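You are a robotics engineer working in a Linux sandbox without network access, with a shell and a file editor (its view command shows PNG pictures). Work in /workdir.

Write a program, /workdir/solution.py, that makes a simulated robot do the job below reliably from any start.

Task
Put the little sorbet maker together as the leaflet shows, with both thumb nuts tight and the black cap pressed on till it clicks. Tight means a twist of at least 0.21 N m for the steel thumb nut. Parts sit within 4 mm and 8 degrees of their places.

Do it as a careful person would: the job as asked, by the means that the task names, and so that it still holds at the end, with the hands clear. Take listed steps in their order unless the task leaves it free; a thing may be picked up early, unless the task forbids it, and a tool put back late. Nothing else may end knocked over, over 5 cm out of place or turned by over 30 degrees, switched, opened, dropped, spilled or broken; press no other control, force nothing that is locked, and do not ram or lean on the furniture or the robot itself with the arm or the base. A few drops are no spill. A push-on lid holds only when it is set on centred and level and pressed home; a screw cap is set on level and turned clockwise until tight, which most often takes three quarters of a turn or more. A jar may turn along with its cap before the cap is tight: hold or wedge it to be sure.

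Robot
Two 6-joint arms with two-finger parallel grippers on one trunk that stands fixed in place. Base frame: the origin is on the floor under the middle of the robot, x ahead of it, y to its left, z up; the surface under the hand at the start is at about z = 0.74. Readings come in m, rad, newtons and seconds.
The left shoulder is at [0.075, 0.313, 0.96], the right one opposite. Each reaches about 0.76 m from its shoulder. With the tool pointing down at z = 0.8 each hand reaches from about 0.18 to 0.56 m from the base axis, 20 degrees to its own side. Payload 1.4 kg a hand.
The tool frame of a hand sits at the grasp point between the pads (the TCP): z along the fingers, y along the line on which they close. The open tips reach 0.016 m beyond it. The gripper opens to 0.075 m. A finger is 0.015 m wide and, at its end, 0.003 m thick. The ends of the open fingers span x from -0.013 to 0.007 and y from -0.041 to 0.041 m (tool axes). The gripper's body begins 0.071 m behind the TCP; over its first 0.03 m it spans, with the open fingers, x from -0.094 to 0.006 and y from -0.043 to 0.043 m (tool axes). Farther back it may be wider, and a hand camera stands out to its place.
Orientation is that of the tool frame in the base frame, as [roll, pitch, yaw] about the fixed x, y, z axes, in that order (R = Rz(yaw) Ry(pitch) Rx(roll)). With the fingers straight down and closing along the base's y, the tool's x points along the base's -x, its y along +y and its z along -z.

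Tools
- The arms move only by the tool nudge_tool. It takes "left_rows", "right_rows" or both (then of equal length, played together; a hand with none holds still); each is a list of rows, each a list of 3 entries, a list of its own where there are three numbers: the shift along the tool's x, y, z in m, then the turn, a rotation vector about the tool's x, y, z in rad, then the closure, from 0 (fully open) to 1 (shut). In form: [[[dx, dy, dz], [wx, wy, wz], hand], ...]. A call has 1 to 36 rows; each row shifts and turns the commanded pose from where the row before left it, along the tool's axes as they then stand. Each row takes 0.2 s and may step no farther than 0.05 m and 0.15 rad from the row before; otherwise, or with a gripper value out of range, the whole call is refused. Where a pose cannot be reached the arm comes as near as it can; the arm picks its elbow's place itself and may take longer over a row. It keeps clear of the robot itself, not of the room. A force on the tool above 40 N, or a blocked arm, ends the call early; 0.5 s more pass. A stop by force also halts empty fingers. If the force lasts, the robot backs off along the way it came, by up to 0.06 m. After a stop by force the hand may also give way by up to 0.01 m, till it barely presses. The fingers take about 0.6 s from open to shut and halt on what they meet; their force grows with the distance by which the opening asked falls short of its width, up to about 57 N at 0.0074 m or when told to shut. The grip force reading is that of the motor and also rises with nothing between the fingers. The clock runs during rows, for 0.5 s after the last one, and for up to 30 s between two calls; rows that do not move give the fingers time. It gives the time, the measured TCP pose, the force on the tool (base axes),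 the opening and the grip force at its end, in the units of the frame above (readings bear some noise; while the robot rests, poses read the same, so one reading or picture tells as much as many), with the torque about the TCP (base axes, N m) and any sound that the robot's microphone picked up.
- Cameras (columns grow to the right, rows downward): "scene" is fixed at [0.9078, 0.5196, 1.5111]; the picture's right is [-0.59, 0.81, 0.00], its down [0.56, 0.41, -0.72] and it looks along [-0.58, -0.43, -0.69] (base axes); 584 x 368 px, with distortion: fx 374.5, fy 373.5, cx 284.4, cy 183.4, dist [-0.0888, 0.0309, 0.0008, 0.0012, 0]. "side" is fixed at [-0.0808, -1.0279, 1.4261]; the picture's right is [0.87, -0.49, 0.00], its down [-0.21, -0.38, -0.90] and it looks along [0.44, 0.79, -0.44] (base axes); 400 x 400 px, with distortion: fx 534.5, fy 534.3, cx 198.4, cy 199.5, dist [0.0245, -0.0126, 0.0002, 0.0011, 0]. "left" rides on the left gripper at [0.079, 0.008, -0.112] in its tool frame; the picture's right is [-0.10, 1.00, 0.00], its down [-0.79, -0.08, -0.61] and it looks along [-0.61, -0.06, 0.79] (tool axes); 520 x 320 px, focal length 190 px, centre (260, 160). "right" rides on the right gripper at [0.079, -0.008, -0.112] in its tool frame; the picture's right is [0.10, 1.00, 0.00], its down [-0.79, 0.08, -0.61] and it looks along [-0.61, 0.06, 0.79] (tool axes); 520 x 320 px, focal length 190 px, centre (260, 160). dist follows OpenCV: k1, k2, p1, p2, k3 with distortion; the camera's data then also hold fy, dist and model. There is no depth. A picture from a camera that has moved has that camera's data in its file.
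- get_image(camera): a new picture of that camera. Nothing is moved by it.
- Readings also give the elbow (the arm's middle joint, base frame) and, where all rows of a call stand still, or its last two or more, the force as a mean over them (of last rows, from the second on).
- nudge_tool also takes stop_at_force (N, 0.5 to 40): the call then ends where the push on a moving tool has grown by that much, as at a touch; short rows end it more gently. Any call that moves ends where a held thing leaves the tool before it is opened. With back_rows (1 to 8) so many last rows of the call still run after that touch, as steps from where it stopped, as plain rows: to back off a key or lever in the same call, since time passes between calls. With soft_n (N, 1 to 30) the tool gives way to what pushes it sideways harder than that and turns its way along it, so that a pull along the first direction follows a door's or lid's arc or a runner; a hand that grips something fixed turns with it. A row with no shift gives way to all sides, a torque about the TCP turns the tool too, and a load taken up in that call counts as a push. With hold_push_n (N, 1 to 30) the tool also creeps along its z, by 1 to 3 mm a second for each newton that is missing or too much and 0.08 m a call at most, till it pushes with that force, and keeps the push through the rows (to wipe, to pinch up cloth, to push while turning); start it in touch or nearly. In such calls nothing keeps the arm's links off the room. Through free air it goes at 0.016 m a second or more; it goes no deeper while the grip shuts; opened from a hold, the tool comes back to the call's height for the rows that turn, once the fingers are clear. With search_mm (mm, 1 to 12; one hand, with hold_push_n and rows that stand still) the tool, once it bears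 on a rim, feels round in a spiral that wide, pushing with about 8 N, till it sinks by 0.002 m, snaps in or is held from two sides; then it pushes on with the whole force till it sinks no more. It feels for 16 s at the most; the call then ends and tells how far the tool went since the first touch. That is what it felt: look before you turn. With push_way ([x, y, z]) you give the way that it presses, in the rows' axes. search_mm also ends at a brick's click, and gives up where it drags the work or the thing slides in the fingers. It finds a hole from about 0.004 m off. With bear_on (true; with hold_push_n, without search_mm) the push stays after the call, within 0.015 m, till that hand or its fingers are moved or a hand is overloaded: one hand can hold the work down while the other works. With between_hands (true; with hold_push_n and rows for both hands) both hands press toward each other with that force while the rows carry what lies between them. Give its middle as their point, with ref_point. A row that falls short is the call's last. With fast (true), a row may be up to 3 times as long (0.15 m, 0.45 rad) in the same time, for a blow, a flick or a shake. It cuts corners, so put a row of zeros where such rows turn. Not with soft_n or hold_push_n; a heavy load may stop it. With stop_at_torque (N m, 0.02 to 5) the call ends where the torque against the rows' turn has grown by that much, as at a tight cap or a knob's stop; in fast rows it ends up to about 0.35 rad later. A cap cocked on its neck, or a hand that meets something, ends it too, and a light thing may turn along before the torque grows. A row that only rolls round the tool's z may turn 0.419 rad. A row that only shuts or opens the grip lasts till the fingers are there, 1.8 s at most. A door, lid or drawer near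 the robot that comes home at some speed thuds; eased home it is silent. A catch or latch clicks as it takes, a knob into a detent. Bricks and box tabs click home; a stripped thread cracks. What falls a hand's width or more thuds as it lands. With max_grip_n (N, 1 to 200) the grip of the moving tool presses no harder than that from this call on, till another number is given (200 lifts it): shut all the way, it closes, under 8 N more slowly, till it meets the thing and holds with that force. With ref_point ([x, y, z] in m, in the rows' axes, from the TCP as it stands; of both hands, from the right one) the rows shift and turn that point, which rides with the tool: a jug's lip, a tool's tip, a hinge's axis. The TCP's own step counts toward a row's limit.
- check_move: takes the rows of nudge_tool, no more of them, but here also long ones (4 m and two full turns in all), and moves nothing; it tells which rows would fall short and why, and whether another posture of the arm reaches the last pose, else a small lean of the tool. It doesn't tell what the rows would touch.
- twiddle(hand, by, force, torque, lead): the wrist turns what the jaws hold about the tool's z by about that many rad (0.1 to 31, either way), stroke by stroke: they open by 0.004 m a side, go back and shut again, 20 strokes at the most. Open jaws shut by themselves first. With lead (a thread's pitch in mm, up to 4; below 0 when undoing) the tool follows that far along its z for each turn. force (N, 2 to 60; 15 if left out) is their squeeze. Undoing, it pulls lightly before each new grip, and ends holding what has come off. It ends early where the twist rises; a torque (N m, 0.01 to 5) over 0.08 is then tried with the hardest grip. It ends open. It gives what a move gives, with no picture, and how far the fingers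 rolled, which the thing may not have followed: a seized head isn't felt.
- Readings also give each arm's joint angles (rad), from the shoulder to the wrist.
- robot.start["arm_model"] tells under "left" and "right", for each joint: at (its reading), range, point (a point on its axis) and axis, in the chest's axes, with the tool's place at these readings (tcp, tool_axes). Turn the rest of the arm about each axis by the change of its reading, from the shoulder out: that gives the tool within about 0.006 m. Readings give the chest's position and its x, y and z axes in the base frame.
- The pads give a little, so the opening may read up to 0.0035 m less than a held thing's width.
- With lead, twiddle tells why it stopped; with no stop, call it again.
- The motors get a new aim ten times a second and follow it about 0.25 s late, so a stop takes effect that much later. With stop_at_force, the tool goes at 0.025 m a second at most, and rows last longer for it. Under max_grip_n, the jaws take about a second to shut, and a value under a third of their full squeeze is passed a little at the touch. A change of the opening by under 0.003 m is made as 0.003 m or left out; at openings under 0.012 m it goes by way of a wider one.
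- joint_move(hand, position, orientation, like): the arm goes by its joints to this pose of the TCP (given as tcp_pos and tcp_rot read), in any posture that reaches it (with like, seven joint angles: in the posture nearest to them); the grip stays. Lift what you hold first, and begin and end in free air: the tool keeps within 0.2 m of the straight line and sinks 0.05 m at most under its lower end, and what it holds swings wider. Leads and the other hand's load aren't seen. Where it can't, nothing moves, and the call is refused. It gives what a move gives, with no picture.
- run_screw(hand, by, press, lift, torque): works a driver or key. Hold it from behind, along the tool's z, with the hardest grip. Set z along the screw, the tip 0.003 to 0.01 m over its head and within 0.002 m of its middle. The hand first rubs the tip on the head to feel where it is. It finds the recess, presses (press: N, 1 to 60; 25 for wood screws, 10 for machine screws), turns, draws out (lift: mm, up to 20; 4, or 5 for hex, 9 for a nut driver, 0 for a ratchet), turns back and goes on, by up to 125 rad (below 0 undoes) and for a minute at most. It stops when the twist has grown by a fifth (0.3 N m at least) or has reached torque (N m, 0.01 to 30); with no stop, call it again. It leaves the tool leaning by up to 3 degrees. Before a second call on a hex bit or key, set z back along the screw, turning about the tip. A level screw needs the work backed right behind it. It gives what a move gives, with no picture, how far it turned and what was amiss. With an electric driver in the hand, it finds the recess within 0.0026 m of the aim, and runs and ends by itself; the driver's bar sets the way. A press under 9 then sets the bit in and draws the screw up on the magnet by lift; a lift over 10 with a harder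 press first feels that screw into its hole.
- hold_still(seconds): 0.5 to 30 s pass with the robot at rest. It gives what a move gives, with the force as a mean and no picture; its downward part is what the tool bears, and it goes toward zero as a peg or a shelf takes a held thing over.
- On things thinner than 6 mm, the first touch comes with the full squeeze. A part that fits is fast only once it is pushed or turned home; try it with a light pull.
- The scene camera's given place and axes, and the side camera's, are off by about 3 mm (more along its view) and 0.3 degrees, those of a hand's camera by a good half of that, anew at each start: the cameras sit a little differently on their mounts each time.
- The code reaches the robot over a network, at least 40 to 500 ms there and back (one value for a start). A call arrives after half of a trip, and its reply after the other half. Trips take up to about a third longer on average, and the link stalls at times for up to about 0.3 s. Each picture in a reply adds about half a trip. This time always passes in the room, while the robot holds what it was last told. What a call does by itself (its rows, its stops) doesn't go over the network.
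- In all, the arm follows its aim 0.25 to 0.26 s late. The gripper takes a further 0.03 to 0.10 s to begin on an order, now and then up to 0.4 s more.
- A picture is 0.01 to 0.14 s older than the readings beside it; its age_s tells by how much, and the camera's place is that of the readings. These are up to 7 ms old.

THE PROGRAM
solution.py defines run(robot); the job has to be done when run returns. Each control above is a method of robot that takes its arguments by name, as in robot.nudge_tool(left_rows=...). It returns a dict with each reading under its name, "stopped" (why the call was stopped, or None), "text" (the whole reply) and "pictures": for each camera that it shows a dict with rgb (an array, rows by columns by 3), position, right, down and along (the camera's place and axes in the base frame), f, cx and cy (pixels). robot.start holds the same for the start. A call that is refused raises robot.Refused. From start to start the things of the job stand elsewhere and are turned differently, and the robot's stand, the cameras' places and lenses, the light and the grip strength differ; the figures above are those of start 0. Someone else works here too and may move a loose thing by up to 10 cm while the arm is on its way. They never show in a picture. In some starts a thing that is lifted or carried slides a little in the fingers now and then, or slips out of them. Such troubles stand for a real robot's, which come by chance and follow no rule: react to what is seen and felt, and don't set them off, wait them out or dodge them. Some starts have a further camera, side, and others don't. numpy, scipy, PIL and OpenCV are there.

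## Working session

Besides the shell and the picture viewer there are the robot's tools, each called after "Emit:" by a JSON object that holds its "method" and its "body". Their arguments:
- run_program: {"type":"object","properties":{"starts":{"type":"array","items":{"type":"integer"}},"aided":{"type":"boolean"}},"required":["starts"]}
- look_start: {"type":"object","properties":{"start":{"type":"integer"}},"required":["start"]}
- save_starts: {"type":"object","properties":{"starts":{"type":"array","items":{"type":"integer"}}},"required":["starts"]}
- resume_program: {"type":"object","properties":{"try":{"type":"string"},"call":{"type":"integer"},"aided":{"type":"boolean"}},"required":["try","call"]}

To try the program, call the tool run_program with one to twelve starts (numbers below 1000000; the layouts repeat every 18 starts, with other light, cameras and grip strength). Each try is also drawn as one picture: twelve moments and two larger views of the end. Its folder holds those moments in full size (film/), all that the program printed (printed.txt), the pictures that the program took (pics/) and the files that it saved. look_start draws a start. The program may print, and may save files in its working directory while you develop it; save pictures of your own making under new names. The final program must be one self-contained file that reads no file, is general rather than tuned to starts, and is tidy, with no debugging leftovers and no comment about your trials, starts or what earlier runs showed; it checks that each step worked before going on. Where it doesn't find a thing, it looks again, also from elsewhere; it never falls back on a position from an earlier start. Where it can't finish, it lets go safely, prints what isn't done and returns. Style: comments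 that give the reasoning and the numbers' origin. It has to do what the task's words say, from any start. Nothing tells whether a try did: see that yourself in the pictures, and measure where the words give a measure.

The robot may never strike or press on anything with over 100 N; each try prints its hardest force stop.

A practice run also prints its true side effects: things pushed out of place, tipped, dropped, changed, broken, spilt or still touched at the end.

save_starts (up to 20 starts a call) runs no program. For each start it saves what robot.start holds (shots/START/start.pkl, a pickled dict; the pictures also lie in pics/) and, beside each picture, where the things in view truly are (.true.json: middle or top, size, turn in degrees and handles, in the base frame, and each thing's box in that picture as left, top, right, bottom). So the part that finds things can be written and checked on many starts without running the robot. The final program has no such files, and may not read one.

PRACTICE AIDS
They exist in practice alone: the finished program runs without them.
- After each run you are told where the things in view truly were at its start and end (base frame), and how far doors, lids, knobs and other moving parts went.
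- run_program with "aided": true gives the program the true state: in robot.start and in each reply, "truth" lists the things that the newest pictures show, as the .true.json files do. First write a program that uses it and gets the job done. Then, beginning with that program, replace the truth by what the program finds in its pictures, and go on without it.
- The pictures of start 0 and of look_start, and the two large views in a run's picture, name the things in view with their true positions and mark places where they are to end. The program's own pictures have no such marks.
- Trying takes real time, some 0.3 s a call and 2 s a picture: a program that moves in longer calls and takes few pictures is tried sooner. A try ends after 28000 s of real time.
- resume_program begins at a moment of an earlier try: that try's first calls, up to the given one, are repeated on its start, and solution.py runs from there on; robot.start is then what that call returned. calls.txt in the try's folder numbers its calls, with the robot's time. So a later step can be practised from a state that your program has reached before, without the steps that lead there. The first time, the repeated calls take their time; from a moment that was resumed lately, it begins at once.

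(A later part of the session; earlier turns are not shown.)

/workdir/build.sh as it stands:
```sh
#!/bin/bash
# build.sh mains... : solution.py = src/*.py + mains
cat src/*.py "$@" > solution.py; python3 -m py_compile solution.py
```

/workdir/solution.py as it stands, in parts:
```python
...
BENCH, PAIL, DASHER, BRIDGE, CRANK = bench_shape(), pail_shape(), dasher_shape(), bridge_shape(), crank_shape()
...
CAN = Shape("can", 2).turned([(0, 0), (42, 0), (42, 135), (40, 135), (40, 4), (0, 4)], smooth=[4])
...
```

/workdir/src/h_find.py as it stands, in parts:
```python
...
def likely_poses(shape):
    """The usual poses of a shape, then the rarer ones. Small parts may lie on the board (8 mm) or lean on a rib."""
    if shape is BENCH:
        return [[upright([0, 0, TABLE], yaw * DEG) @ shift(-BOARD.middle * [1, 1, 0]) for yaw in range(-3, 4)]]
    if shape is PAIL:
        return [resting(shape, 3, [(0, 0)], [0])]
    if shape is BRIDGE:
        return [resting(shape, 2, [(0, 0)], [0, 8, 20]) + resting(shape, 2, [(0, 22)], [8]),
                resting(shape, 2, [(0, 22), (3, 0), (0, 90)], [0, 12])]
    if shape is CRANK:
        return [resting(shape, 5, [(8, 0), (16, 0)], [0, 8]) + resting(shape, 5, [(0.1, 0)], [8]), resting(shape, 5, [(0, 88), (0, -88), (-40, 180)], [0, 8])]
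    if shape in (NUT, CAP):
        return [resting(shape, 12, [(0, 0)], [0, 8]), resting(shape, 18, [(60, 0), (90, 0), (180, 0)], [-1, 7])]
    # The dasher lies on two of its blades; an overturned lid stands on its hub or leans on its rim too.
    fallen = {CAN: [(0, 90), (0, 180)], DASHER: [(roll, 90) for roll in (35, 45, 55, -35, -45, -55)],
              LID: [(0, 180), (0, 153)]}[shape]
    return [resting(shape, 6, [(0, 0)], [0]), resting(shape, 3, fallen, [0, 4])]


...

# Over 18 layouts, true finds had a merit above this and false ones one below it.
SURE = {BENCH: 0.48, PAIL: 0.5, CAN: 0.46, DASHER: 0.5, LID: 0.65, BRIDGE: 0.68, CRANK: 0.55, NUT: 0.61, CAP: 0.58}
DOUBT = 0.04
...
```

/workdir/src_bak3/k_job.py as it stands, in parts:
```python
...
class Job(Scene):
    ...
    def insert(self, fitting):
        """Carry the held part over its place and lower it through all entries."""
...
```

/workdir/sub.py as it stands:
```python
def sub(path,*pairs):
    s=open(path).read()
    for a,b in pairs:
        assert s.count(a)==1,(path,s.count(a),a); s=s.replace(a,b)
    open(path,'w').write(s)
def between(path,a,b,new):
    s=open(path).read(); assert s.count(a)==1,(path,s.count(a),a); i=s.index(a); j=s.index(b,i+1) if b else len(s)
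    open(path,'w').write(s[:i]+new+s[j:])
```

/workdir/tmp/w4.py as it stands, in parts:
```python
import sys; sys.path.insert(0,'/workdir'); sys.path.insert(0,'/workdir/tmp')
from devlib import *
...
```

```bash
cd /workdir && cp -r src src_bak8 && cat > tmp/e1.py <<'EOF'
import sys; sys.path.insert(0,'/workdir')
from sub import sub
sub('src/h_find.py',
("""    # The dasher lies on two of its blades; an overturned lid stands on its hub or leans on its rim too.
    fallen = {CAN: [(0, 90), (0, 180)], DASHER: [(roll, 90) for roll in (35, 45, 55, -35, -45, -55)],
""","""    # The dasher lies on one or two of its blades; an overturned lid stands on its hub or leans on its rim too.
    fallen = {CAN: [(0, 90), (0, 180)], DASHER: [(roll, 90) for roll in (0, 35, 45, 55, 90, -35, -45, -55)],
"""),
("""# Over 18 layouts, true finds had a merit above this and false ones one below it.
""","""# The merit that is midway between what a shape gets on its own part and on anything else on the table.
# A find that is less than DOUBT above it is not yet taken for granted.
"""))
EOF
python3 tmp/e1.py && ./build.sh rec.py && grep -c . solution.py && grep -n -i "sabotage" solution.py | head; sed -n 1,215p src/e_shape.py | grep -n '#\|"""' | head -50
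```

```text
2345
2:# ----------------------------------------------------------------------------
3:# Shapes: the edges that a picture should show of a thing, and what it hides.
4:# ----------------------------------------------------------------------------
6:    """A thing made of turned and prismatic pieces; sizes are given in mm."""
10:        self.folds = folds      # how often it looks the same in a full turn; 0 if it is round
11:        self.points, self.tangents, self.hull = np.zeros((3, 0, 3))     # its sharp edges, and all its extremes
39:        """Points on a level circle, and their outward directions."""
49:        """A piece turned about z from (radius, z) points; smooth ones show only where they are its outline."""
72:        """A convex piece (m) that hides things but adds no edges."""
80:        """Spots inside the thing that show this tint from every side."""
85:        """Points about a centimetre apart on the edges and round walls."""
92:        """A place to grip: its middle, the lines on which the fingers may close there, and its width."""
98:        """Sharp edges and the outlines of round walls as seen from eye (own frame)."""
116:        """Which points lie behind this shape as seen from eye (own frame)."""
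118:        end = 1 - 1.2 * MM / norm(ray)      # a point on the surface does not hide itself
141:        """Distance of points (own frame) from the surface; below zero inside a block."""
153:    """Corners from two ranges; a single number is a width about zero."""
164:    """A shape at a pose.
168:    """
174:        self.lost = False       # whether it has to be looked for anew
182:    """Which points are in the picture and hidden neither by bodies nor by a hand."""
188:        # Only rays that pass through the ball round a body need the exact test.
198:    """Edge points of body in sight: points, pixels, normals in the picture, weights."""
204:    # Points that crowd in the picture tell no more than one every 3 pixels would.
210:    """Bilinear look-up; zero outside the picture."""
```

Emit:
{"method": "run_program", "body": {"starts": [118,119,120,121,122,123,124,125], "aided": false}}

```text
start 118: the program ran to its end; ended at 1372 s after 454 calls; force stops 0; side effects: none; picture: runs/027_start118/film.png
truly, at the start (base frame, m): little sorbet pail middle [0.406, -0.141, 0.838], turned -98.0 degrees; little cream can middle [0.251, -0.219, 0.807], turned -173.0 degrees; little dasher middle [0.36, -0.49, 0.838], turned 68.0 degrees; can lid middle [0.403, -0.357, 0.753], turned 67.0 degrees; iron bridge middle [0.465, 0.127, 0.766], turned -90.0 degrees; little crank middle [0.4, 0.061, 0.781], turned 93.0 degrees; steel thumb nut middle [0.412, 0.144, 0.757], turned 93.0 degrees; steel thumb nut middle [0.238, -0.051, 0.749], turned -117.0 degrees; shaft cap middle [0.281, 0.276, 0.75], turned 28.0 degrees; feeder flower middle [0.318, 0.43, 0.763], turned -90.0 degrees; feeder flower middle [0.318, 0.475, 0.763], turned -90.0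 degrees; brass column middle [0.318, 0.345, 0.79], turned -90.0 degrees; feeder flower middle [0.318, 0.52, 0.763], turned -90.0 degrees; roof knob middle [0.318, 0.39, 0.763], turned -90.0 degrees; feeder flower middle [0.318, 0.565, 0.763], turned -90.0 degrees; feeder roof middle [0.438, 0.383, 0.757], turned -90.0 degrees
truly, at the end (base frame, m): little sorbet pail middle [0.406, -0.141, 0.838], turned -98.0 degrees; little cream can middle [0.406, -0.142, 0.821], turned -118.0 degrees; can lid middle [0.408, -0.141, 0.895], turned -46.0 degrees; iron bridge middle [0.407, -0.141, 0.917], turned -98.0 degrees; little crank middle [0.374, -0.137, 0.954], turned 174.0 degrees; steel thumb nut middle [0.393, -0.238, 0.932], turned -23.0 degrees; steel thumb nut middle [0.42, -0.044, 0.932], turned 7.0 degrees; shaft cap middle [0.408, -0.141, 0.952], turned -59.0 degrees; feeder flower middle [0.318, 0.52, 0.763], turned -90.0 degrees; feeder flower middle [0.318, 0.565, 0.763], turned -90.0 degrees; feeder flower middle [0.318, 0.475, 0.763], turned -90.0 degrees; feeder flower middle [0.318, 0.43, 0.763], turned -90.0 degrees; roof knob middle [0.318, 0.39, 0.763], turned -90.0 degrees; brass column middle [0.318, 0.345, 0.79], turned -90.0 degrees; feeder cover middle [0.445, 0.55, 0.75], turned -90.0 degrees; feeder roof middle [0.438, 0.383, 0.757], turned -90.0 degrees
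== end t 1369.8 calls 454 real 3144 cpu 123 rss 377

start 119: the program ran to its end; ended at 1300 s after 526 calls; force stops 0; side effects: none; picture: runs/027_start119/film.png
truly, at the start (base frame, m): little sorbet pail middle [0.468, 0.008, 0.838], turned 154.0 degrees; little cream can middle [0.523, -0.202, 0.807], turned -71.0 degrees; little dasher middle [0.521, -0.333, 0.838], turned -56.0 degrees; can lid middle [0.372, -0.27, 0.753], turned 55.0 degrees; iron bridge middle [0.555, 0.272, 0.766], turned -85.0 degrees; little crank middle [0.397, 0.306, 0.774], turned 120.0 degrees; steel thumb nut middle [0.346, 0.445, 0.749], turned -51.0 degrees; steel thumb nut middle [0.446, 0.205, 0.757], turned 173.0 degrees; shaft cap middle [0.348, 0.215, 0.75], turned 157.0 degrees; brass column middle [0.418, 0.495, 0.79], turned -90.0 degrees; roof knob middle [0.418, 0.54, 0.763], turned -90.0 degrees; feeder flower middle [0.418, 0.58, 0.763], turned -90.0 degrees
truly, at the end (base frame, m): little sorbet pail middle [0.468, 0.008, 0.838], turned 154.0 degrees; little cream can middle [0.467, 0.008, 0.821], turned -36.0 degrees; can lid middle [0.468, 0.008, 0.895], turned 72.0 degrees; iron bridge middle [0.468, 0.008, 0.917], turned -26.0 degrees; little crank middle [0.483, 0.039, 0.954], turned 64.0 degrees; steel thumb nut middle [0.556, -0.035, 0.932], turned 168.0 degrees; steel thumb nut middle [0.38, 0.051, 0.932], turned -54.0 degrees; shaft cap middle [0.468, 0.008, 0.953], turned 90.0 degrees; brass column middle [0.418, 0.495, 0.79], turned -90.0 degrees; feeder flower middle [0.418, 0.58, 0.763], turned -90.0 degrees; roof knob middle [0.418, 0.54, 0.763], turned -90.0 degrees; feeder flower middle [0.418, 0.625, 0.763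], turned -90.0 degrees; feeder flower middle [0.418, 0.67, 0.763], turned -90.0 degrees; feeder flower middle [0.418, 0.715, 0.763], turned -90.0 degrees; feeder roof middle [0.538, 0.533, 0.757], turned -90.0 degrees
== end t 1300.0 calls 526 real 3087 cpu 112 rss 377

start 120: the program ran to its end; ended at 1767 s after 702 calls; force stops 0; side effects: none; picture: runs/027_start120/film.png
truly, at the start (base frame, m): little sorbet pail middle [0.479, 0.015, 0.838], turned -10.0 degrees; little cream can middle [0.542, -0.178, 0.807], turned -107.0 degrees; little dasher middle [0.538, -0.321, 0.838], turned 91.0 degrees; can lid middle [0.405, -0.173, 0.753], turned -108.0 degrees; iron bridge middle [0.565, 0.277, 0.766], turned -90.0 degrees; little crank middle [0.505, 0.251, 0.781], turned -118.0 degrees; steel thumb nut middle [0.5, 0.395, 0.757], turned -15.0 degrees; steel thumb nut middle [0.432, 0.241, 0.757], turned 55.0 degrees; shaft cap middle [0.354, 0.288, 0.75], turned 70.0 degrees; brass column middle [0.418, 0.495, 0.79], turned -90.0 degrees; roof knob middle [0.418, 0.54, 0.763], turned -90.0 degrees; feeder flower middle [0.418, 0.58, 0.763], turned -90.0 degrees
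truly, at the end (base frame, m): little sorbet pail middle [0.48, 0.015, 0.838], turned -9.0 degrees; little cream can middle [0.481, 0.016, 0.821], turned -90.0 degrees; can lid middle [0.48, 0.015, 0.895], turned -108.0 degrees; iron bridge middle [0.479, 0.016, 0.917], turned 171.0 degrees; little crank middle [0.475, -0.02, 0.954], turned -99.0 degrees; steel thumb nut middle [0.577, 0.0, 0.932], turned -115.0 degrees; steel thumb nut middle [0.384, 0.031, 0.932], turned 5.0 degrees; shaft cap middle [0.48, 0.014, 0.953], turned 102.0 degrees; brass column middle [0.418, 0.495, 0.79], turned -90.0 degrees; feeder flower middle [0.418, 0.58, 0.763], turned -90.0 degrees; roof knob middle [0.418, 0.54, 0.763], turned -90.0 degrees; feeder flower middle [0.418, 0.625, 0.763], turned -90.0 degrees; feeder flower middle [0.418, 0.67, 0.763], turned -90.0 degrees; feeder flower middle [0.418, 0.715, 0.763], turned -90.0 degrees; feeder roof middle [0.538, 0.533, 0.757], turned -90.0 degrees
== end t 1766.0 calls 702 real 4428 cpu 171 rss 380
Trouble: the left arm was stopped in row 4 (left hand): the arm was blocked (hand on something outside); the commanded pose is now the measured one t 
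Trouble: the left arm was stopped in row 4 (left hand): the arm was blocked (hand on something outside); the commanded pose is now the measured one t 
Trouble: the left arm was stopped in row 4 (left hand): the arm was blocked (hand on something outside); the commanded pose is now the measured one t 
Trouble: the left arm was stopped in row 4 (left hand): the arm was blocked (hand on something outside); the commanded pose is now the measured one t 
Trouble: the left arm was stopped in row 4 (left hand): the arm was blocked (hand on something outside); the commanded pose is now the measured one t 
Trouble: the left arm was stopped in row 4 (left hand): the arm was blocked (hand on something outside); the commanded pose is now the measured one t 
Trouble: the left arm was stopped in row 4 (left hand): the arm was blocked (hand on something outside); the commanded pose is now the measured one t

start 121: the program ran to its end; ended at 1788 s after 605 calls; force stops 0; side effects: none; picture: runs/027_start121/film.png
truly, at the start (base frame, m): little sorbet pail middle [0.511, -0.005, 0.838], turned -87.0 degrees; little cream can middle [0.545, -0.215, 0.807], turned -103.0 degrees; little dasher middle [0.416, -0.313, 0.838], turned 106.0 degrees; can lid middle [0.357, -0.107, 0.753], turned -170.0 degrees; iron bridge middle [0.565, 0.277, 0.766], turned -90.0 degrees; little crank middle [0.484, 0.287, 0.777], turned -64.0 degrees; steel thumb nut middle [0.381, 0.193, 0.753], turned -77.0 degrees; steel thumb nut middle [0.372, 0.04, 0.749], turned 113.0 degrees; shaft cap middle [0.496, 0.191, 0.758], turned 148.0 degrees; brass column middle [0.418, 0.495, 0.79], turned -90.0 degrees; roof knob middle [0.418, 0.54, 0.763], turned -90.0 degrees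; feeder flower middle [0.418, 0.58, 0.763], turned -90.0 degrees; feeder flower middle [0.418, 0.625, 0.763], turned -90.0 degrees; feeder flower middle [0.418, 0.67, 0.763], turned -90.0 degrees; feeder flower middle [0.418, 0.715, 0.763], turned -90.0 degrees; feeder roof middle [0.538, 0.533, 0.757], turned -90.0 degrees
truly, at the end (base frame, m): little sorbet pail middle [0.512, -0.006, 0.838], turned -86.0 degrees; little cream can middle [0.513, -0.005, 0.821], turned -86.0 degrees; can lid middle [0.513, -0.006, 0.895], turned -151.0 degrees; iron bridge middle [0.513, -0.006, 0.917], turned -86.0 degrees; little crank middle [0.48, -0.009, 0.954], turned -177.0 degrees; steel thumb nut middle [0.519, -0.104, 0.932], turned 98.0 degrees; steel thumb nut middle [0.505, 0.092, 0.932], turned 80.0 degrees; shaft cap middle [0.514, -0.006, 0.953], turned -158.0 degrees; brass column middle [0.418, 0.495, 0.79], turned -90.0 degrees; feeder flower middle [0.418, 0.58, 0.763], turned -90.0 degrees; roof knob middle [0.418, 0.54, 0.763], turned -90.0 degrees; feeder flower middle [0.418, 0.625, 0.763], turned -90.0 degrees; feeder flower middle [0.418, 0.67, 0.763], turned -90.0 degrees; feeder flower middle [0.418, 0.715, 0.763], turned -90.0 degrees; feeder roof middle [0.538, 0.533, 0.757], turned -90.0 degrees
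== end t 1786.7 calls 605 real 4479 cpu 256 rss 410
Trouble: the crank does not go in t 1527.3

start 122: the program ran to its end; ended at 1219 s after 466 calls; force stops 0; side effects: none; picture: runs/027_start122/film.png
truly, at the start (base frame, m): little sorbet pail middle [0.421, 0.014, 0.838], turned -91.0 degrees; little cream can middle [0.406, -0.219, 0.807], turned -101.0 degrees; little dasher middle [0.308, -0.325, 0.838], turned 173.0 degrees; can lid middle [0.244, -0.103, 0.753], turned 38.0 degrees; iron bridge middle [0.419, 0.268, 0.762], turned -79.0 degrees; little crank middle [0.287, 0.406, 0.769], turned -116.0 degrees; steel thumb nut middle [0.37, 0.423, 0.749], turned -148.0 degrees; steel thumb nut middle [0.261, 0.048, 0.749], turned -13.0 degrees; shaft cap middle [0.269, 0.239, 0.75], turned -131.0 degrees; brass column middle [0.318, 0.495, 0.79], turned -90.0 degrees; sorbet maker leaflet middle [0.629, 0.217, 0.873], turned -90.0 degrees; roof knob middle [0.318, 0.54, 0.763], turned -90.0 degrees; feeder roof middle [0.438, 0.533, 0.757], turned -90.0 degrees; feeder flower middle [0.318, 0.58, 0.763], turned -90.0 degrees; feeder flower middle [0.318, 0.625, 0.763], turned -90.0 degrees
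truly, at the end (base frame, m): little sorbet pail middle [0.421, 0.017, 0.838], turned -91.0 degrees; little cream can middle [0.422, 0.015, 0.821], turned -58.0 degrees; can lid middle [0.423, 0.016, 0.895], turned 99.0 degrees; iron bridge middle [0.422, 0.016, 0.917], turned -91.0 degrees; little crank middle [0.389, 0.016, 0.954], turned 180.0 degrees; steel thumb nut middle [0.423, 0.115, 0.932], turned -17.0 degrees; steel thumb nut middle [0.42, -0.081, 0.932], turned 3.0 degrees; shaft cap middle [0.423, 0.015, 0.953], turned -87.0 degrees; brass column middle [0.318, 0.495, 0.79], turned -90.0 degrees; feeder flower middle [0.318, 0.58, 0.763], turned -90.0 degrees; roof knob middle [0.318, 0.54, 0.763], turned -90.0 degrees; feeder flower middle [0.318, 0.625, 0.763], turned -90.0 degrees; feeder flower middle [0.318, 0.67, 0.763], turned -90.0 degrees; feeder flower middle [0.318, 0.715, 0.763], turned -90.0 degrees; feeder roof middle [0.438, 0.533, 0.757], turned -90.0 degrees; feeder cover middle [0.445, 0.7, 0.75], turned -90.0 degrees
== end t 1218.1 calls 466 real 2744 cpu 113 rss 381

start 123: the program ran to its end; ended at 1831 s after 629 calls; force stops 0; side effects: none; picture: runs/027_start123/film.png
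truly, at the start (base frame, m): little sorbet pail middle [0.478, 0.012, 0.838], turned -102.0 degrees; little cream can middle [0.579, -0.185, 0.807], turned -85.0 degrees; little dasher middle [0.569, -0.322, 0.838], turned -31.0 degrees; can lid middle [0.436, -0.215, 0.753], turned 25.0 degrees; iron bridge middle [0.561, 0.273, 0.762], turned -82.0 degrees; little crank middle [0.385, 0.252, 0.769], turned -92.0 degrees; steel thumb nut middle [0.384, 0.172, 0.749], turned 11.0 degrees; steel thumb nut middle [0.627, -0.055, 0.749], turned 151.0 degrees; shaft cap middle [0.434, 0.247, 0.75], turned -77.0 degrees; brass column middle [0.468, 0.495, 0.79], turned -90.0 degrees
truly, at the end (base frame, m): little sorbet pail middle [0.478, 0.011, 0.838], turned -103.0 degrees; little cream can middle [0.477, 0.011, 0.821], turned -29.0 degrees; can lid middle [0.479, 0.011, 0.895], turned -95.0 degrees; iron bridge middle [0.479, 0.012, 0.917], turned -103.0 degrees; little crank middle [0.513, 0.003, 0.954], turned -12.0 degrees; steel thumb nut middle [0.5, 0.107, 0.932], turned -27.0 degrees; steel thumb nut middle [0.456, -0.084, 0.932], turned 121.0 degrees; shaft cap middle [0.48, 0.01, 0.953], turned -46.0 degrees; brass column middle [0.468, 0.495, 0.79], turned -90.0 degrees; feeder flower middle [0.468, 0.58, 0.763], turned -90.0 degrees; roof knob middle [0.468, 0.54, 0.763], turned -90.0 degrees; feeder flower middle [0.468, 0.625, 0.763], turned -90.0 degrees; feeder flower middle [0.468, 0.67, 0.763], turned -90.0 degrees; feeder flower middle [0.468, 0.715, 0.763], turned -90.0 degrees
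== end t 1829.9 calls 629 real 4392 cpu 306 rss 439
Trouble: the left arm was stopped in row 4 (left hand): the arm was blocked (hand on something outside); the commanded pose is now the measured one t

start 124: the program ran to its end; ended at 1147 s after 450 calls; force stops 0; side effects: none; picture: runs/027_start124/film.png
truly, at the start (base frame, m): little sorbet pail middle [0.418, -0.176, 0.838], turned -83.0 degrees; little cream can middle [0.407, -0.384, 0.807], turned 172.0 degrees; little dasher middle [0.273, -0.444, 0.838], turned 137.0 degrees; can lid middle [0.254, -0.159, 0.753], turned -170.0 degrees; iron bridge middle [0.474, 0.122, 0.766], turned -92.0 degrees; little crank middle [0.271, -0.026, 0.769], turned -48.0 degrees; steel thumb nut middle [0.354, 0.055, 0.757], turned -145.0 degrees; steel thumb nut middle [0.259, 0.134, 0.749], turned 142.0 degrees; shaft cap middle [0.294, 0.215, 0.754], turned -35.0 degrees; brass column middle [0.318, 0.345, 0.79], turned -90.0 degrees; roof knob middle [0.318, 0.39, 0.763], turned -90.0 degrees; sorbet maker leaflet middle [0.629, 0.067, 0.873], turned -90.0 degrees; feeder flower middle [0.318, 0.43, 0.763], turned -90.0 degrees; feeder roof middle [0.438, 0.383, 0.757], turned -90.0 degrees; jalousie leaflet middle [0.631, -0.357, 0.873], turned 90.0 degrees
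truly, at the end (base frame, m): little sorbet pail middle [0.42, -0.177, 0.838], turned -82.0 degrees; little cream can middle [0.421, -0.177, 0.821], turned -155.0 degrees; can lid middle [0.421, -0.176, 0.895], turned 22.0 degrees; iron bridge middle [0.421, -0.177, 0.917], turned -83.0 degrees; little crank middle [0.387, -0.18, 0.954], turned -175.0 degrees; steel thumb nut middle [0.433, -0.274, 0.932], turned -20.0 degrees; steel thumb nut middle [0.407, -0.079, 0.932], turned 172.0 degrees; shaft cap middle [0.421, -0.177, 0.953], turned 168.0 degrees; feeder flower middle [0.318, 0.52, 0.763], turned -90.0 degrees; feeder flower middle [0.318, 0.565, 0.763], turned -90.0 degrees; feeder flower middle [0.318, 0.475, 0.763], turned -90.0 degrees; feeder flower middle [0.318, 0.43, 0.763], turned -90.0 degrees; roof knob middle [0.318, 0.39, 0.763], turned -90.0 degrees; brass column middle [0.318, 0.345, 0.79], turned -90.0 degrees; feeder cover middle [0.445, 0.55, 0.75], turned -90.0 degrees; feeder roof middle [0.438, 0.383, 0.757], turned -90.0 degrees
== end t 1147.2 calls 450 real 2601 cpu 163 rss 377

start 125: the program ran to its end; ended at 1382 s after 540 calls; force stops 0; side effects: none; picture: runs/027_start125/film.png
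truly, at the start (base frame, m): little sorbet pail middle [0.452, 0.017, 0.838], turned -94.0 degrees; little cream can middle [0.498, -0.209, 0.807], turned -9.0 degrees; little dasher middle [0.475, -0.329, 0.838], turned -157.0 degrees; can lid middle [0.346, -0.185, 0.753], turned 121.0 degrees; iron bridge middle [0.445, 0.29, 0.76], turned -124.0 degrees; little crank middle [0.306, -0.03, 0.769], turned -73.0 degrees; steel thumb nut middle [0.294, 0.316, 0.749], turned -6.0 degrees; steel thumb nut middle [0.287, 0.255, 0.749], turned -169.0 degrees; shaft cap middle [0.302, 0.121, 0.75], turned -174.0 degrees; brass column middle [0.368, 0.495, 0.79], turned -90.0 degrees; roof knob middle [0.368, 0.54, 0.763], turned -90.0 degrees; sorbet maker leaflet middle [0.679, 0.217, 0.873], turned -90.0 degrees; feeder flower middle [0.368, 0.58, 0.763], turned -90.0 degrees; feeder roof middle [0.488, 0.533, 0.757], turned -90.0 degrees
truly, at the end (base frame, m): little sorbet pail middle [0.452, 0.017, 0.838], turned -95.0 degrees; little cream can middle [0.453, 0.016, 0.821], turned 7.0 degrees; can lid middle [0.454, 0.016, 0.895], turned 137.0 degrees; iron bridge middle [0.454, 0.018, 0.917], turned -95.0 degrees; little crank middle [0.488, 0.013, 0.954], turned -6.0 degrees; steel thumb nut middle [0.444, -0.08, 0.932], turned -2.0 degrees; steel thumb nut middle [0.46, 0.115, 0.932], turned -169.0 degrees; shaft cap middle [0.454, 0.017, 0.953], turned -152.0 degrees; brass column middle [0.368, 0.495, 0.79], turned -90.0 degrees; feeder flower middle [0.368, 0.58, 0.763], turned -90.0 degrees; roof knob middle [0.368, 0.54, 0.763], turned -90.0 degrees; feeder flower middle [0.368, 0.625, 0.763], turned -90.0 degrees; feeder roof middle [0.488, 0.533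, 0.757], turned -90.0 degrees; feeder cover middle [0.495, 0.7, 0.75], turned -90.0 degrees
== end t 1381.1 calls 540 real 3139 cpu 122 rss 376
[22]Trouble: the lid is not where it was t 278.1
```

```bash
cd /workdir; for s in 118 119 120 121 122 123 124 125; do echo "== $s"; grep -a -n "snap\|Stopped\|crank off" runs/027_start$s/log.txt | cut -c1-160; grep -a -B1 "checkpoint [45]nut" runs/027_start$s/log.txt | grep -a turn | cut -c1-170; done
```

```text
== 118
494:   >> 1350.5 None ['heard: snap'] ['heard']
498:[99]  crank off 2.2
   turn -1 6 to go 0.00 off [0.4, 0.1, -0.7] tq [-20.0, 250.0, 610.0] open 0.0248 29.4
   turn 49 57 to go 0.00 off [0.4, 0.2, -0.2] tq [-10.0, 10.0, 530.0] open 0.0248 29.5
== 119
509:   >> 1249.6 None ['heard: snap'] ['heard']
513:[95]  crank off -4.2
522:[100]  crank off 0.4
   turn 49 58 to go 0.00 off [-0.2, -0.3, 0.4] tq [-10.0, 70.0, 540.0] open 0.0246 29.9
   turn 19 28 to go 0.00 off [-0.3, -0.1, 0.5] tq [-130.0, 180.0, 550.0] open 0.0246 30.5
== 120
838:   >> 1710.4 None ['heard: snap', 'stops so far: 7'] ['heard', 'stops so far']
845:[122]  crank off 5.9
867:[127]  crank off 3.8
   turn 49 57 to go 0.00 off [0.2, 0.4, -1.0] tq [240.0, 120.0, 580.0] open 0.0248 31.2
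   turn 0 8 to go 0.00 off [-0.6, 0.2, 0.2] tq [20.0, -50.0, 650.0] open 0.025 29.5
== 121
708:   >> 1766.7 None ['heard: snap'] ['heard']
712:[130]  crank off -1.8
   turn 18 27 to go 0.00 off [0.7, 0.3, -0.8] tq [190.0, 0.0, 580.0] open 0.0247 29.6
   turn 48 57 to go 0.00 off [0.3, -0.2, 0.7] tq [90.0, 170.0, 440.0] open 0.0247 29.2
== 122
463:   >> 1200.0 None ['heard: snap'] ['heard']
467:[94]  crank off 0.8
   turn 59 68 to go 0.00 off [-1.0, 0.2, -0.8] tq [70.0, 40.0, 560.0] open 0.0249 27.5
   turn 29 38 to go 0.00 off [0.3, -0.4, -0.0] tq [180.0, 140.0, 440.0] open 0.0246 33.5
== 123
579:   >> 1810.6 stopped in row 4 (left hand): the arm was blocked (hand on something outside); the commanded pose is now the measured one ['heard: snap', 'stop
588:[114]  crank off 1.8
   turn -1 8 to go 0.00 off [-0.5, 0.9, 0.3] tq [220.0, 90.0, 450.0] open 0.025 30.0
   turn 28 37 to go 0.00 off [-1.1, -0.9, -0.8] tq [220.0, 230.0, 630.0] open 0.0248 30.2
== 124
556:   >> 1134.6 None ['heard: snap'] ['heard']
560:[106]  crank off -3.0
   turn 9 17 to go 0.00 off [-0.0, -0.2, -0.0] tq [10.0, 110.0, 590.0] open 0.0248 31.2
   turn 49 58 to go 0.00 off [-0.4, -1.1, 0.1] tq [100.0, 130.0, 560.0] open 0.0248 30.4
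== 125
519:   >> 1367.0 None ['heard: snap'] ['heard']
523:[104]  crank off -1.1
   turn 18 27 to go 0.00 off [-0.8, 0.1, -0.6] tq [150.0, -10.0, 560.0] open 0.0246 30.4
   turn 29 38 to go 0.00 off [1.1, 0.3, 0.3] tq [110.0, 170.0, 500.0] open 0.0246 30.0
```

```bash
cd /workdir && W=200 ./L 027_start120 "checkpoint 6crank" 220 | grep -v "trim\|arrive\|at pick" | cut -c1-200 | head -150
```

```text
== checkpoint 6crank call 457 t 1290.5 real 3240
cap left 3.2 width 22.0 pitch 36 36 sweep 0 t 1290.5
  closed [-0.4 -2.6 1 -1.1 5.9 3.2] 0.0203 50.9
  lifted [-1.5 -0.2 -1.7 -1 8.3 -0] 0.0203 [3 0.7 -2]
  observer options 60 [-0.03  0.07  0.32  0.85  0.76  1.09] [-169.1 -209.2 169.7] 1.9
  dip crank 30.0 [[1.1 -0 1]] [-0.4 0.2 1.1]
  rubbed [-2.3 0.9 -4 10.3 8.6 -4.4]
  sink crank 30.0 -9.1
  seat [0.6 -0.6 -0 -11.9 -0.8 -5.7] [6.9 -2.1 2.7]
  tug [3.5 -1.4] 1.7
  seat [-0.7 -1.3 0.2 -13.8 -2.8 -7.5] [8 -0.4 3.2]
  adopt? [-0.1 0.9 -0.1 8.7 4.5 -5.6]
cap left 5.8 width 0.0 pitch 28 False sweep 0 t 1387.2
  touch [0.1 -1.4 0.5] 0.38851995973207853 [ 0.23749486 -0.16175598 -0.95782629]
  press 4 [0.1 -0.2 -0.8 1.7 -0.2 0.9] [-6.6 5.9 -0.6]
  press 8 [-0 -0.9 -1.5 -0.2 -2 -0] [-1.1 0.5 7.1]
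  press 12 [0.6 -0.7 -2.6 1.6 -1.2 0.9] [-6.9 5.3 6.9]
  press 16 [0.3 -0.9 -3.3 0.1 0 -2] [-4.6 2.5 14.2]
  press 20 [1.9 -0.4 -4.7 1.9 0.8 0.9] [-8.8 6 13.7]
  press 24 [1.5 -1 -5.5 4.2 4.6 -0.1] [-3.1 2.9 20.9]
  press 28 [1.9 -0.6 -7.6 7.4 9.2 0.3] [-6.6 5.7 22.9]
  press 32 [0.5 -0.6 -13.4 14.8 18.3 -0.5] [-5.7 4.9 26.5]
   >> 1434.7 stopped in row 4 (left hand): the arm was blocked (hand on something outside) ['stops so far: 1' 'stopped in row 4 (left hand): the arm was blocked (hand on something outside); the comman
   >> 1435.7 None ['stops so far: 1'] ['stops so far']
Trouble: the left arm was stopped in row 4 (left hand): the arm was blocked (hand on something outside) t 1435.7
   >> 1437.2 None ['stops so far: 1'] ['stops so far']
   >> 1438.9 None ['stops so far: 1'] ['stops so far']
   >> 1440.0 None ['stops so far: 1'] ['stops so far']
cap left 6.0 width 0.0 pitch 28 False sweep 0 t 1440.0
   >> 1442.2 None ['stops so far: 1'] ['stops so far']
   >> 1443.3 None ['stops so far: 1'] ['stops so far']
   >> 1446.7 None ['stops so far: 1'] ['stops so far']
   >> 1449.9 None ['stops so far: 1'] ['stops so far']
   >> 1450.9 None ['stops so far: 1'] ['stops so far']
   >> 1454.0 None ['stops so far: 1'] ['stops so far']
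   >> 1457.3 None ['stops so far: 1'] ['stops so far']
   >> 1460.8 None ['stops so far: 1'] ['stops so far']
   >> 1462.4 None ['stops so far: 1'] ['stops so far']
   >> 1464.1 None ['stops so far: 1'] ['stops so far']
  touch [1 0.2 0.7] 0.3905206459975232 [ 0.2386165  -0.16009676 -0.95782629]
   >> 1465.8 None ['stops so far: 1'] ['stops so far']
  press 4 [-0.6 -0.6 -0.4 0 -0 -2] [0.3 -0.9 2.9]
   >> 1467.5 None ['stops so far: 1'] ['stops so far']
  press 8 [-0.4 -1.4 -1.4 -1.3 2.3 -2.9] [0.7 0.1 7.4]
   >> 1469.1 None ['stops so far: 1'] ['stops so far']
  press 12 [-0.7 -1.8 -2.6 -1.1 3.3 -3.9] [-4.9 3.2 8.5]
   >> 1470.7 None ['stops so far: 1'] ['stops so far']
  press 16 [-0.5 -1.9 -3.2 1.7 8.8 -4] [-6.2 4.3 10.6]
   >> 1472.4 None ['stops so far: 1'] ['stops so far']
  press 20 [-0.2 -2.7 -4.8 -0.7 5.2 -3.9] [-8.8 6.3 13.2]
   >> 1474.0 None ['stops so far: 1'] ['stops so far']
  press 24 [-0.2 -2.4 -5.6 1.5 7.9 -4] [-7.5 5.6 20]
   >> 1475.7 None ['stops so far: 1'] ['stops so far']
  press 28 [-0.7 -1.7 -7.5 5.3 13.3 -4.5] [-6.4 3.3 23.6]
   >> 1477.4 None ['stops so far: 1'] ['stops so far']
  press 32 [-0.9 -2 -13.5 11.5 22.3 -5.2] [-8 6.2 24.5]
   >> 1479.4 stopped in row 4 (left hand): the arm was blocked (hand on something outside) ['stops so far: 2' 'stopped in row 4 (left hand): the arm was blocked (hand on something outside); the comman
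   >> 1480.6 None ['stops so far: 2'] ['stops so far']
Trouble: the left arm was stopped in row 4 (left hand): the arm was blocked (hand on something outside) t 1480.6
   >> 1482.0 None ['stops so far: 2'] ['stops so far']
   >> 1483.7 None ['stops so far: 2'] ['stops so far']
   >> 1484.8 None ['stops so far: 2'] ['stops so far']
cap left 6.3 width 0.0 pitch 28 False sweep 0 t 1484.8
   >> 1489.5 None ['stops so far: 2'] ['stops so far']
   >> 1492.6 None ['stops so far: 2'] ['stops so far']
   >> 1493.6 None ['stops so far: 2'] ['stops so far']
   >> 1496.6 None ['stops so far: 2'] ['stops so far']
   >> 1498.2 None ['stops so far: 2'] ['stops so far']
   >> 1499.8 None ['stops so far: 2'] ['stops so far']
  touch [0.4 0.5 1] 0.4079930630282115 [ 0.23836209 -0.1604753  -0.95782629]
   >> 1501.5 None ['stops so far: 2'] ['stops so far']
  press 4 [-0.1 -0.1 -0.7 2.1 0.6 0.5] [2.2 -1.2 5.1]
   >> 1503.1 None ['stops so far: 2'] ['stops so far']
  press 8 [0.1 -0.4 -1.6 3.7 1.9 -1.5] [-2.1 0.9 6.3]
   >> 1504.8 None ['stops so far: 2'] ['stops so far']
  press 12 [0 -0.5 -2.5 5.2 3.1 -1.5] [-2.1 1.7 9.9]
   >> 1506.5 None ['stops so far: 2'] ['stops so far']
  press 16 [-0.1 -0.8 -3.3 6.4 1.8 -2.5] [0.5 1 16.6]
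   >> 1508.2 None ['stops so far: 2'] ['stops so far']
  press 20 [0.2 -0.9 -4.4 8.2 1 -0.5] [-4 2.8 15.9]
   >> 1509.9 None ['stops so far: 2'] ['stops so far']
  press 24 [1.1 -0.3 -5.2 7.2 2.4 -2.5] [-8.5 4.9 17.3]
   >> 1511.7 None ['stops so far: 2'] ['stops so far']
  press 28 [0.6 -1 -9.1 11 5.6 -1.4] [-8.2 5.2 22.4]
   >> 1513.3 None ['stops so far: 2'] ['stops so far']
  press 32 [-0.3 -0.5 -13.5 18.8 16.5 -2.2] [-4.9 2.8 27.2]
   >> 1515.2 stopped in row 4 (left hand): the arm was blocked (hand on something outside) ['stops so far: 3' 'stopped in row 4 (left hand): the arm was blocked (hand on something outside); the comman
   >> 1516.3 None ['stops so far: 3'] ['stops so far']
Trouble: the left arm was stopped in row 4 (left hand): the arm was blocked (hand on something outside) t 1516.3
   >> 1517.8 None ['stops so far: 3'] ['stops so far']
   >> 1519.3 None ['stops so far: 3'] ['stops so far']
   >> 1520.5 None ['stops so far: 3'] ['stops so far']
cap left 6.2 width 0.0 pitch 28 False sweep 0 t 1520.5
   >> 1522.6 None ['stops so far: 3'] ['stops so far']
   >> 1523.7 None ['stops so far: 3'] ['stops so far']
   >> 1527.3 None ['stops so far: 3'] ['stops so far']
   >> 1530.4 None ['stops so far: 3'] ['stops so far']
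   >> 1531.4 None ['stops so far: 3'] ['stops so far']
   >> 1534.4 None ['stops so far: 3'] ['stops so far']
   >> 1537.6 None ['stops so far: 3'] ['stops so far']
   >> 1540.7 None ['stops so far: 3'] ['stops so far']
   >> 1542.3 None ['stops so far: 3'] ['stops so far']
   >> 1544.0 None ['stops so far: 3'] ['stops so far']
  touch [-0.1 -1.7 0.5] 0.39022225450970793 [ 0.23801559 -0.16098878 -0.95782629]
   >> 1545.7 None ['stops so far: 3'] ['stops so far']
  press 4 [0.5 0.9 -0.3 0 0 0] [-1 -0.1 2.7]
   >> 1547.3 None ['stops so far: 3'] ['stops so far']
  press 8 [0.2 0.2 -1.5 0 0 0] [-7.5 5.8 1.9]
   >> 1549.0 None ['stops so far: 3'] ['stops so far']
  press 12 [0.3 0.2 -2.3 0.4 2 -1] [-4.9 3.4 8.1]
   >> 1550.6 None ['stops so far: 3'] ['stops so far']
  press 16 [0.2 -0.4 -3.1 0.4 2 -3] [0.9 -1.2 16.7]
   >> 1552.3 None ['stops so far: 3'] ['stops so far']
  press 20 [0.7 -0.8 -4.4 0.6 3 -2] [-4 3 16.4]
   >> 1553.9 None ['stops so far: 3'] ['stops so far']
  press 24 [0.5 -1.4 -5 2.8 4.6 -3] [-3.5 2.6 21.9]
   >> 1555.5 None ['stops so far: 3'] ['stops so far']
  press 28 [0.9 -0.8 -7.9 6.7 11 -1.6] [-8.2 6.5 22.3]
   >> 1557.2 None ['stops so far: 3'] ['stops so far']
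  press 32 [0.2 0 -13 13.1 20.9 -1.3] [-5.7 4 27.4]
   >> 1559.3 stopped in row 4 (left hand): the arm was blocked (hand on something outside) ['stops so far: 4' 'stopped in row 4 (left hand): the arm was blocked (hand on something outside); the comman
   >> 1560.3 None ['stops so far: 4'] ['stops so far']
Trouble: the left arm was stopped in row 4 (left hand): the arm was blocked (hand on something outside) t 1560.3
   >> 1561.8 None ['stops so far: 4'] ['stops so far']
   >> 1563.2 None ['stops so far: 4'] ['stops so far']
   >> 1564.4 None ['stops so far: 4'] ['stops so far']
cap left 6.2 width 0.0 pitch 28 False sweep 0 t 1564.4
   >> 1569.1 None ['stops so far: 4'] ['stops so far']
   >> 1572.2 None ['stops so far: 4'] ['stops so far']
   >> 1573.3 None ['stops so far: 4'] ['stops so far']
   >> 1576.2 None ['stops so far: 4'] ['stops so far']
   >> 1579.3 None ['stops so far: 4'] ['stops so far']
   >> 1581.0 None ['stops so far: 4'] ['stops so far']
   >> 1582.6 None ['stops so far: 4'] ['stops so far']
  touch [1.4 0.7 0.7] 0.40752307398631693 [ 0.23835084 -0.16049201 -0.95782629]
   >> 1584.3 None ['stops so far: 4'] ['stops so far']
  press 4 [-0.8 -0.9 -0.4 0 -0 -2] [-2.8 1.1 1.6]
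   >> 1585.9 None ['stops so far: 4'] ['stops so far']
  press 8 [-0.7 -1.2 -1.2 3.3 -0.7 -2.5] [-0.2 -0.1 7.8]
   >> 1587.6 None ['stops so far: 4'] ['stops so far']
  press 12 [-0.2 -0.6 -2.3 4.8 0.7 -2.5] [-4.3 1.7 10.2]
   >> 1589.2 None ['stops so far: 4'] ['stops so far']
  press 16 [-0.2 -0.2 -3.1 5 2 -3] [-3.1 1.7 13.5]
   >> 1590.9 None ['stops so far: 4'] ['stops so far']
  press 20 [0.3 -1.3 -4.4 5 -2.6 -2.1] [0.4 0 19.8]
   >> 1592.6 None ['stops so far: 4'] ['stops so far']
  press 24 [0.7 -1 -5.2 6.5 -1.3 -2.1] [-1.1 1.3 22.2]
   >> 1594.2 None ['stops so far: 4'] ['stops so far']
  press 28 [0.4 -1.1 -8.2 9.5 6 -2.9] [-7.4 3.6 23.3]
   >> 1595.8 None ['stops so far: 4'] ['stops so far']
```

```bash
cd /workdir && cat tmp/v1.py; cat dev.py; grep -a -n "press\|touch\|snap" runs/027_start120/log.txt | tail -12 | cut -c1-200;  grep -a -n "press\|touch\|snap" runs/027_start123/log.txt | tail -12 | cut -c1-200
```

```text
import sys; sys.path.insert(0,'/workdir')
from devlib import *
run,lo,hi=sys.argv[1],int(sys.argv[2]),int(sys.argv[3])
st,log=log_of(run)
for i,(n,k,r) in enumerate(log[lo-1:hi],lo):
    side='left' if ('left_rows' in k or k.get('hand')=='left' or k.get('camera')=='left') else 'right'
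    if n=='get_image': print(i,n,k); continue
    rows=k.get(side+'_rows',[])
    print(i,n,side,len(rows),np.round(np.sum([x[0] for x in rows],0),4) if rows else '', 't',r['t'],r[side+'_tcp_pos'],r[side+'_joint angles'],r[side+'_ft_force'],r[side+'_opening'],r['stopped'])
import glob
for _f in sorted(glob.glob('/workdir/src/*.py')): exec(compile(open(_f).read(),_f,'exec'))
import pickle,sys,time,json
np.set_printoptions(precision=4, suppress=True, linewidth=170)
797:  press 20 [1.2, -0.3, -4.8, 5.9, -0.5, 0.4] [-9.0, 4.8, 14.4]
799:  press 24 [1.5, -0.4, -5.5, 7.0, 2.8, -0.5] [-5.4, 3.5, 21.1]
801:  press 28 [1.0, -0.8, -8.0, 11.1, 4.2, -1.5] [-7.5, 4.5, 22.1]
803:  press 32 [0.3, 0.1, -13.5, 19.2, 17.5, -1.7] [-4.7, 4.4, 26.2]
827:  touch [0.7, 0.3, -0.1] 0.4076358674692986 [ 0.23823898 -0.16065802 -0.95782629]
829:  press 4 [0.1, -0.5, -0.8, 0.6, -5.3, -1.6] [-0.8, -0.5, 3.2]
831:  press 8 [0.5, 0.0, -1.8, 2.3, -2.6, -0.1] [-9.3, 5.4, 1.9]
833:  press 12 [0.1, -1.0, -2.6, 4.4, -2.0, -2.6] [-2.9, 2.0, 9.0]
835:  press 16 [1.0, -0.1, -3.1, 4.4, -2.0, -0.6] [-2.5, 1.7, 13.2]
837:  press 20 [0.4, -1.1, -4.1, 7.1, -2.1, -1.6] [-5.1, 2.3, 16.5]
838:   >> 1710.4 None ['heard: snap', 'stops so far: 7'] ['heard', 'stops so far']
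839:  press 24 [0.4, -0.4, -5.0, 8.5, -0.8, 0.4] [-6.0, 3.4, 20.5]
570:  touch [1.1, -0.8, 0.5] 0.40824673720284016 [ 0.23856873 -0.16016795 -0.95782629]
571:  press 4 [0.8, -1.1, -1.0, -2.7, -1.4, -1.5] [0.0, 1.5, 4.9]
572:  press 8 [0.8, -0.9, -1.7, -0.7, -0.7, -0.0] [-5.4, 3.4, 4.5]
573:  press 12 [1.2, -0.9, -2.7, -2.7, -1.4, -1.5] [-3.2, 1.9, 10.3]
574:  press 16 [1.5, -1.7, -3.9, -3.2, -0.7, -3.0] [-5.4, 3.3, 11.6]
575:  press 20 [2.0, -1.6, -4.8, -0.5, 0.7, -2.5] [-4.0, 3.4, 16.4]
576:  press 24 [1.5, -2.3, -5.9, 0.9, 0.7, -4.0] [-7.7, 5.7, 18.7]
577:  press 28 [1.5, -1.4, -8.5, 6.1, 6.8, -2.3] [-5.5, 3.6, 23.4]
578:  press 32 [1.5, -0.7, -13.7, 12.3, 16.3, -1.5] [-5.8, 3.2, 26.4]
579:   >> 1810.6 stopped in row 4 (left hand): the arm was blocked (hand on something outside); the commanded pose is now the measured one ['heard: snap', 'stops so far: 1', 'stopped in row 4 (left ha
```

```bash
cd /workdir && for d in runs/02[2-7]_start*; do f=$d/log.txt; [ -f $f ] || continue; n=$(grep -a -c "  touch" $f); [ $n -gt 0 ] || continue; s=${d##*start}; echo "$d L$((s%18)) presses $n $(grep -a '^cap .* width 0.0' $f | tail -1 | cut -d' ' -f2,3,6,7) | $(grep -a '  touch' $f | tail -1 | sed 's/.*\] \([0-9.]\{4\}\)[0-9]* \[/\1 [/' | cut -c1-50) | $(grep -a '  press' $f | tail -1 | sed 's/  press //' | cut -c1-90) snap=$(grep -a -c snap $f)"; done
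```

```text
runs/022_start37 L1 presses 1 right 5.4 pitch 28 | 0.37 [ 0.24081846  0.15676504 -0.95782629] | 20 [0.2, 0.3, -5.2, -7.1, 6.1, 2.3] [-3.7, -2.2, 17.3] snap=1
runs/022_start41 L5 presses 1 right 1.4 pitch 16 | 0.32 [ 0.09768655  0.06821233 -0.99287684] | 20 [-1.0, 1.1, -3.4, 1.9, 6.7, 0.4] [0.2, 1.2, 20.2] snap=1
runs/022_start42 L6 presses 1 right 0.7 pitch 12 | 0.30 [ 0.05431051  0.02524788 -0.99820485] | 28 [-0.6, 2.5, -7.2, -2.5, 10.8, 3.0] [-4.8, -3.2, 22.9] snap=1
runs/022_start46 L10 presses 1 right 0.5 pitch 8 | 0.26 [ 0.  0. -1.] | 24 [0.0, 0.3, -4.6, -5.1, 7.9, 0.5] [-0.7, -0.5, 20.6] snap=1
runs/022_start48 L12 presses 1 left 6.3 pitch 28 | 0.40 [ 0.23839416 -0.16042765 -0.95782629] | 20 [-0.3, -0.6, -4.9, 9.9, 3.9, -1.0] [-4.0, 2.6, 17.2] snap=1
runs/022_start50 L14 presses 1 left 1.4 pitch 16 | 0.32 [ 0.09399317 -0.07321795 -0.99287684] | 32 [0.8, 0.1, -11.3, 17.1, 12.5, -1.1] [-2.4, 2.5, 25.9] snap=1
runs/023_start56 L2 presses 1 left 3.5 pitch 24 | 0.37 [ 0.17538787 -0.08775326 -0.98058068] | 24 [-1.0, -0.5, -6.2, 2.3, 12.3, -0.1] [-4.3, 2.2, 20.4] snap=1
runs/023_start57 L3 presses 1 right 1.1 pitch 16 | 0.30 [ 0.10254472  0.06066435 -0.99287684] | 24 [0.1, 0.3, -4.9, -4.9, 7.9, -0.3] [-1.6, -1.3, 21.6] snap=1
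runs/023_start58 L4 presses 1 left 1.2 pitch 16 | 0.30 [ 0.0985192  -0.06700411 -0.99287684] | 24 [0.7, 0.2, -4.7, 7.8, 4.4, 0.1] [-0.5, 0.4, 22.6] snap=1
runs/023_start62 L8 presses 1 left 0.5 pitch 12 | 0.28 [ 0.04657007 -0.03766052 -0.99820485] | 24 [0.1, 0.4, -4.1, 7.9, 5.1, 0.7] [-0.2, 0.3, 23.3] snap=1
runs/023_start65 L11 presses 1 left 4.7 pitch 28 | 0.33 [ 0.23330925 -0.1677367  -0.95782629] | 20 [-0.5, -2.2, -6.3, -4.6, 9.8, 0.2] [-7.6, 6.1, 12.7] snap=1
runs/024_start72 L0 presses 1 right 1.3 pitch 16 | 0.32 [ 0.09243181  0.07517941 -0.99287684] | 16 [0.7, -0.6, -4.2, -2.4, 5.8, -0.9] [-3.3, -3.2, 12.6] snap=1
runs/024_start79 L7 presses 1 left 2.2 pitch 20 | 0.29 [ 0.16952488 -0.09860453 -0.98058068] | 20 [1.7, -1.8, -5.9, -2.2, 3.9, -0.5] [-4.8, 2.6, 14.6] snap=1
runs/024_start81 L9 presses 1 right 0.4 pitch 8 | 0.26 [ 0.  0. -1.] | 32 [-2.3, 2.6, -8.2, -3.9, 19.2, 6.8] [0.1, -0.2, 28.1] snap=1
runs/024_start85 L13 presses 2 right 14.3 pitch 32 | 0.52 [ 0.24005214  0.15793598 -0.95782629] | 20 [-1.2, 1.5, -6.2, -8.5, 9.9, 1.9] [-9.7, -6.5, 15.1] snap=1
runs/024_start87 L15 presses 1 left 6.5 pitch 28 | 0.40 [ 0.23786857 -0.16120593 -0.95782629] | 32 [0.3, -0.3, -14.0, 20.9, 15.7, -2.1] [-3.9, 2.9, 27.9] snap=1
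runs/024_start88 L16 presses 1 right 0.5 pitch 12 | 0.28 [ 0.05673575  0.01918702 -0.99820485] | 20 [-1.0, -0.1, -4.0, -1.8, 12.1, 1.5] [0.6, 0.8, 19.0] snap=1
runs/024_start89 L17 presses 1 left 3.6 pitch 24 | 0.38 [ 0.15974042 -0.11377406 -0.98058068] | 20 [1.5, -0.1, -5.5, 8.2, 0.9, -0.2] [-8.2, 5.4, 13.9] snap=1
runs/025_start90 L0 presses 1 right 1.3 pitch 16 | 0.31 [ 0.0923611   0.07526627 -0.99287684] | 16 [0.4, 0.6, -4.0, -3.2, 8.6, 1.2] [-4.5, -3.9, 11.8] snap=1
runs/025_start91 L1 presses 2 right 5.5 pitch 28 | 0.37 [ 0.2394323   0.15887411 -0.95782629] | 24 [0.6, 0.8, -6.0, -11.4, 4.0, 1.5] [-5.1, -2.1, 20.4] snap=1
runs/025_start95 L5 presses 1 right 1.4 pitch 16 | 0.32 [ 0.09752214  0.06844718 -0.99287684] | 16 [-0.6, 0.3, -2.9, -3.2, 6.2, 1.0] [-3.5, -3.3, 11.9] snap=1
runs/025_start96 L6 presses 1 right 0.7 pitch 12 | 0.30 [ 0.05419277  0.0254996  -0.99820485] | 28 [0.3, 0.0, -7.9, -6.2, 12.5, -0.1] [-2.3, -1.5, 23.9] snap=1
runs/027_start118 L10 presses 1 right 0.4 pitch 8 | 0.26 [ 0.  0. -1.] | 24 [0.8, -0.6, -4.8, -5.5, 1.8, 1.3] [0.5, 1.0, 21.7] snap=1
runs/027_start119 L11 presses 1 left 4.8 pitch 28 | 0.33 [ 0.23335172 -0.16767761 -0.95782629] | 28 [-0.3, -2.7, -8.3, -4.8, 12.9, -1.7] [-6.5, 4.7, 22.6] snap=1
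runs/027_start120 L12 presses 8 left 6.2 pitch 28 | 0.40 [ 0.23823898 -0.16065802 -0.95782629] | 24 [0.4, -0.4, -5.0, 8.5, -0.8, 0.4] [-6.0, 3.4, 20.5] snap=1
runs/027_start121 L13 presses 1 right 13.1 pitch 32 | 0.51 [ 0.24046995  0.15729911 -0.95782629] | 28 [-0.9, 1.2, -11.7, -4.1, 20.9, 4.8] [-7.1, -4.9, 22.1] snap=1
runs/027_start122 L14 presses 1 left 1.4 pitch 16 | 0.32 [ 0.09454237 -0.07250741 -0.99287684] | 20 [0.1, -0.8, -6.8, 5.1, 8.8, -1.1] [-1.6, 1.6, 15.7] snap=1
runs/027_start123 L15 presses 1 left 6.3 pitch 28 | 0.40 [ 0.23856873 -0.16016795 -0.95782629] | 32 [1.5, -0.7, -13.7, 12.3, 16.3, -1.5] [-5.8, 3.2, 26.4] snap=1
runs/027_start124 L16 presses 1 right 0.5 pitch 12 | 0.28 [ 0.05653103  0.01978205 -0.99820485] | 16 [0.3, -0.1, -3.1, -1.0, 4.9, 1.2] [2.6, 0.7, 15.6] snap=1
runs/027_start125 L17 presses 1 left 3.5 pitch 24 | 0.38 [ 0.15976229 -0.11374334 -0.98058068] | 24 [1.0, 0.8, -6.1, 10.6, 6.0, -0.9] [-3.0, 1.9, 21.2] snap=1
```

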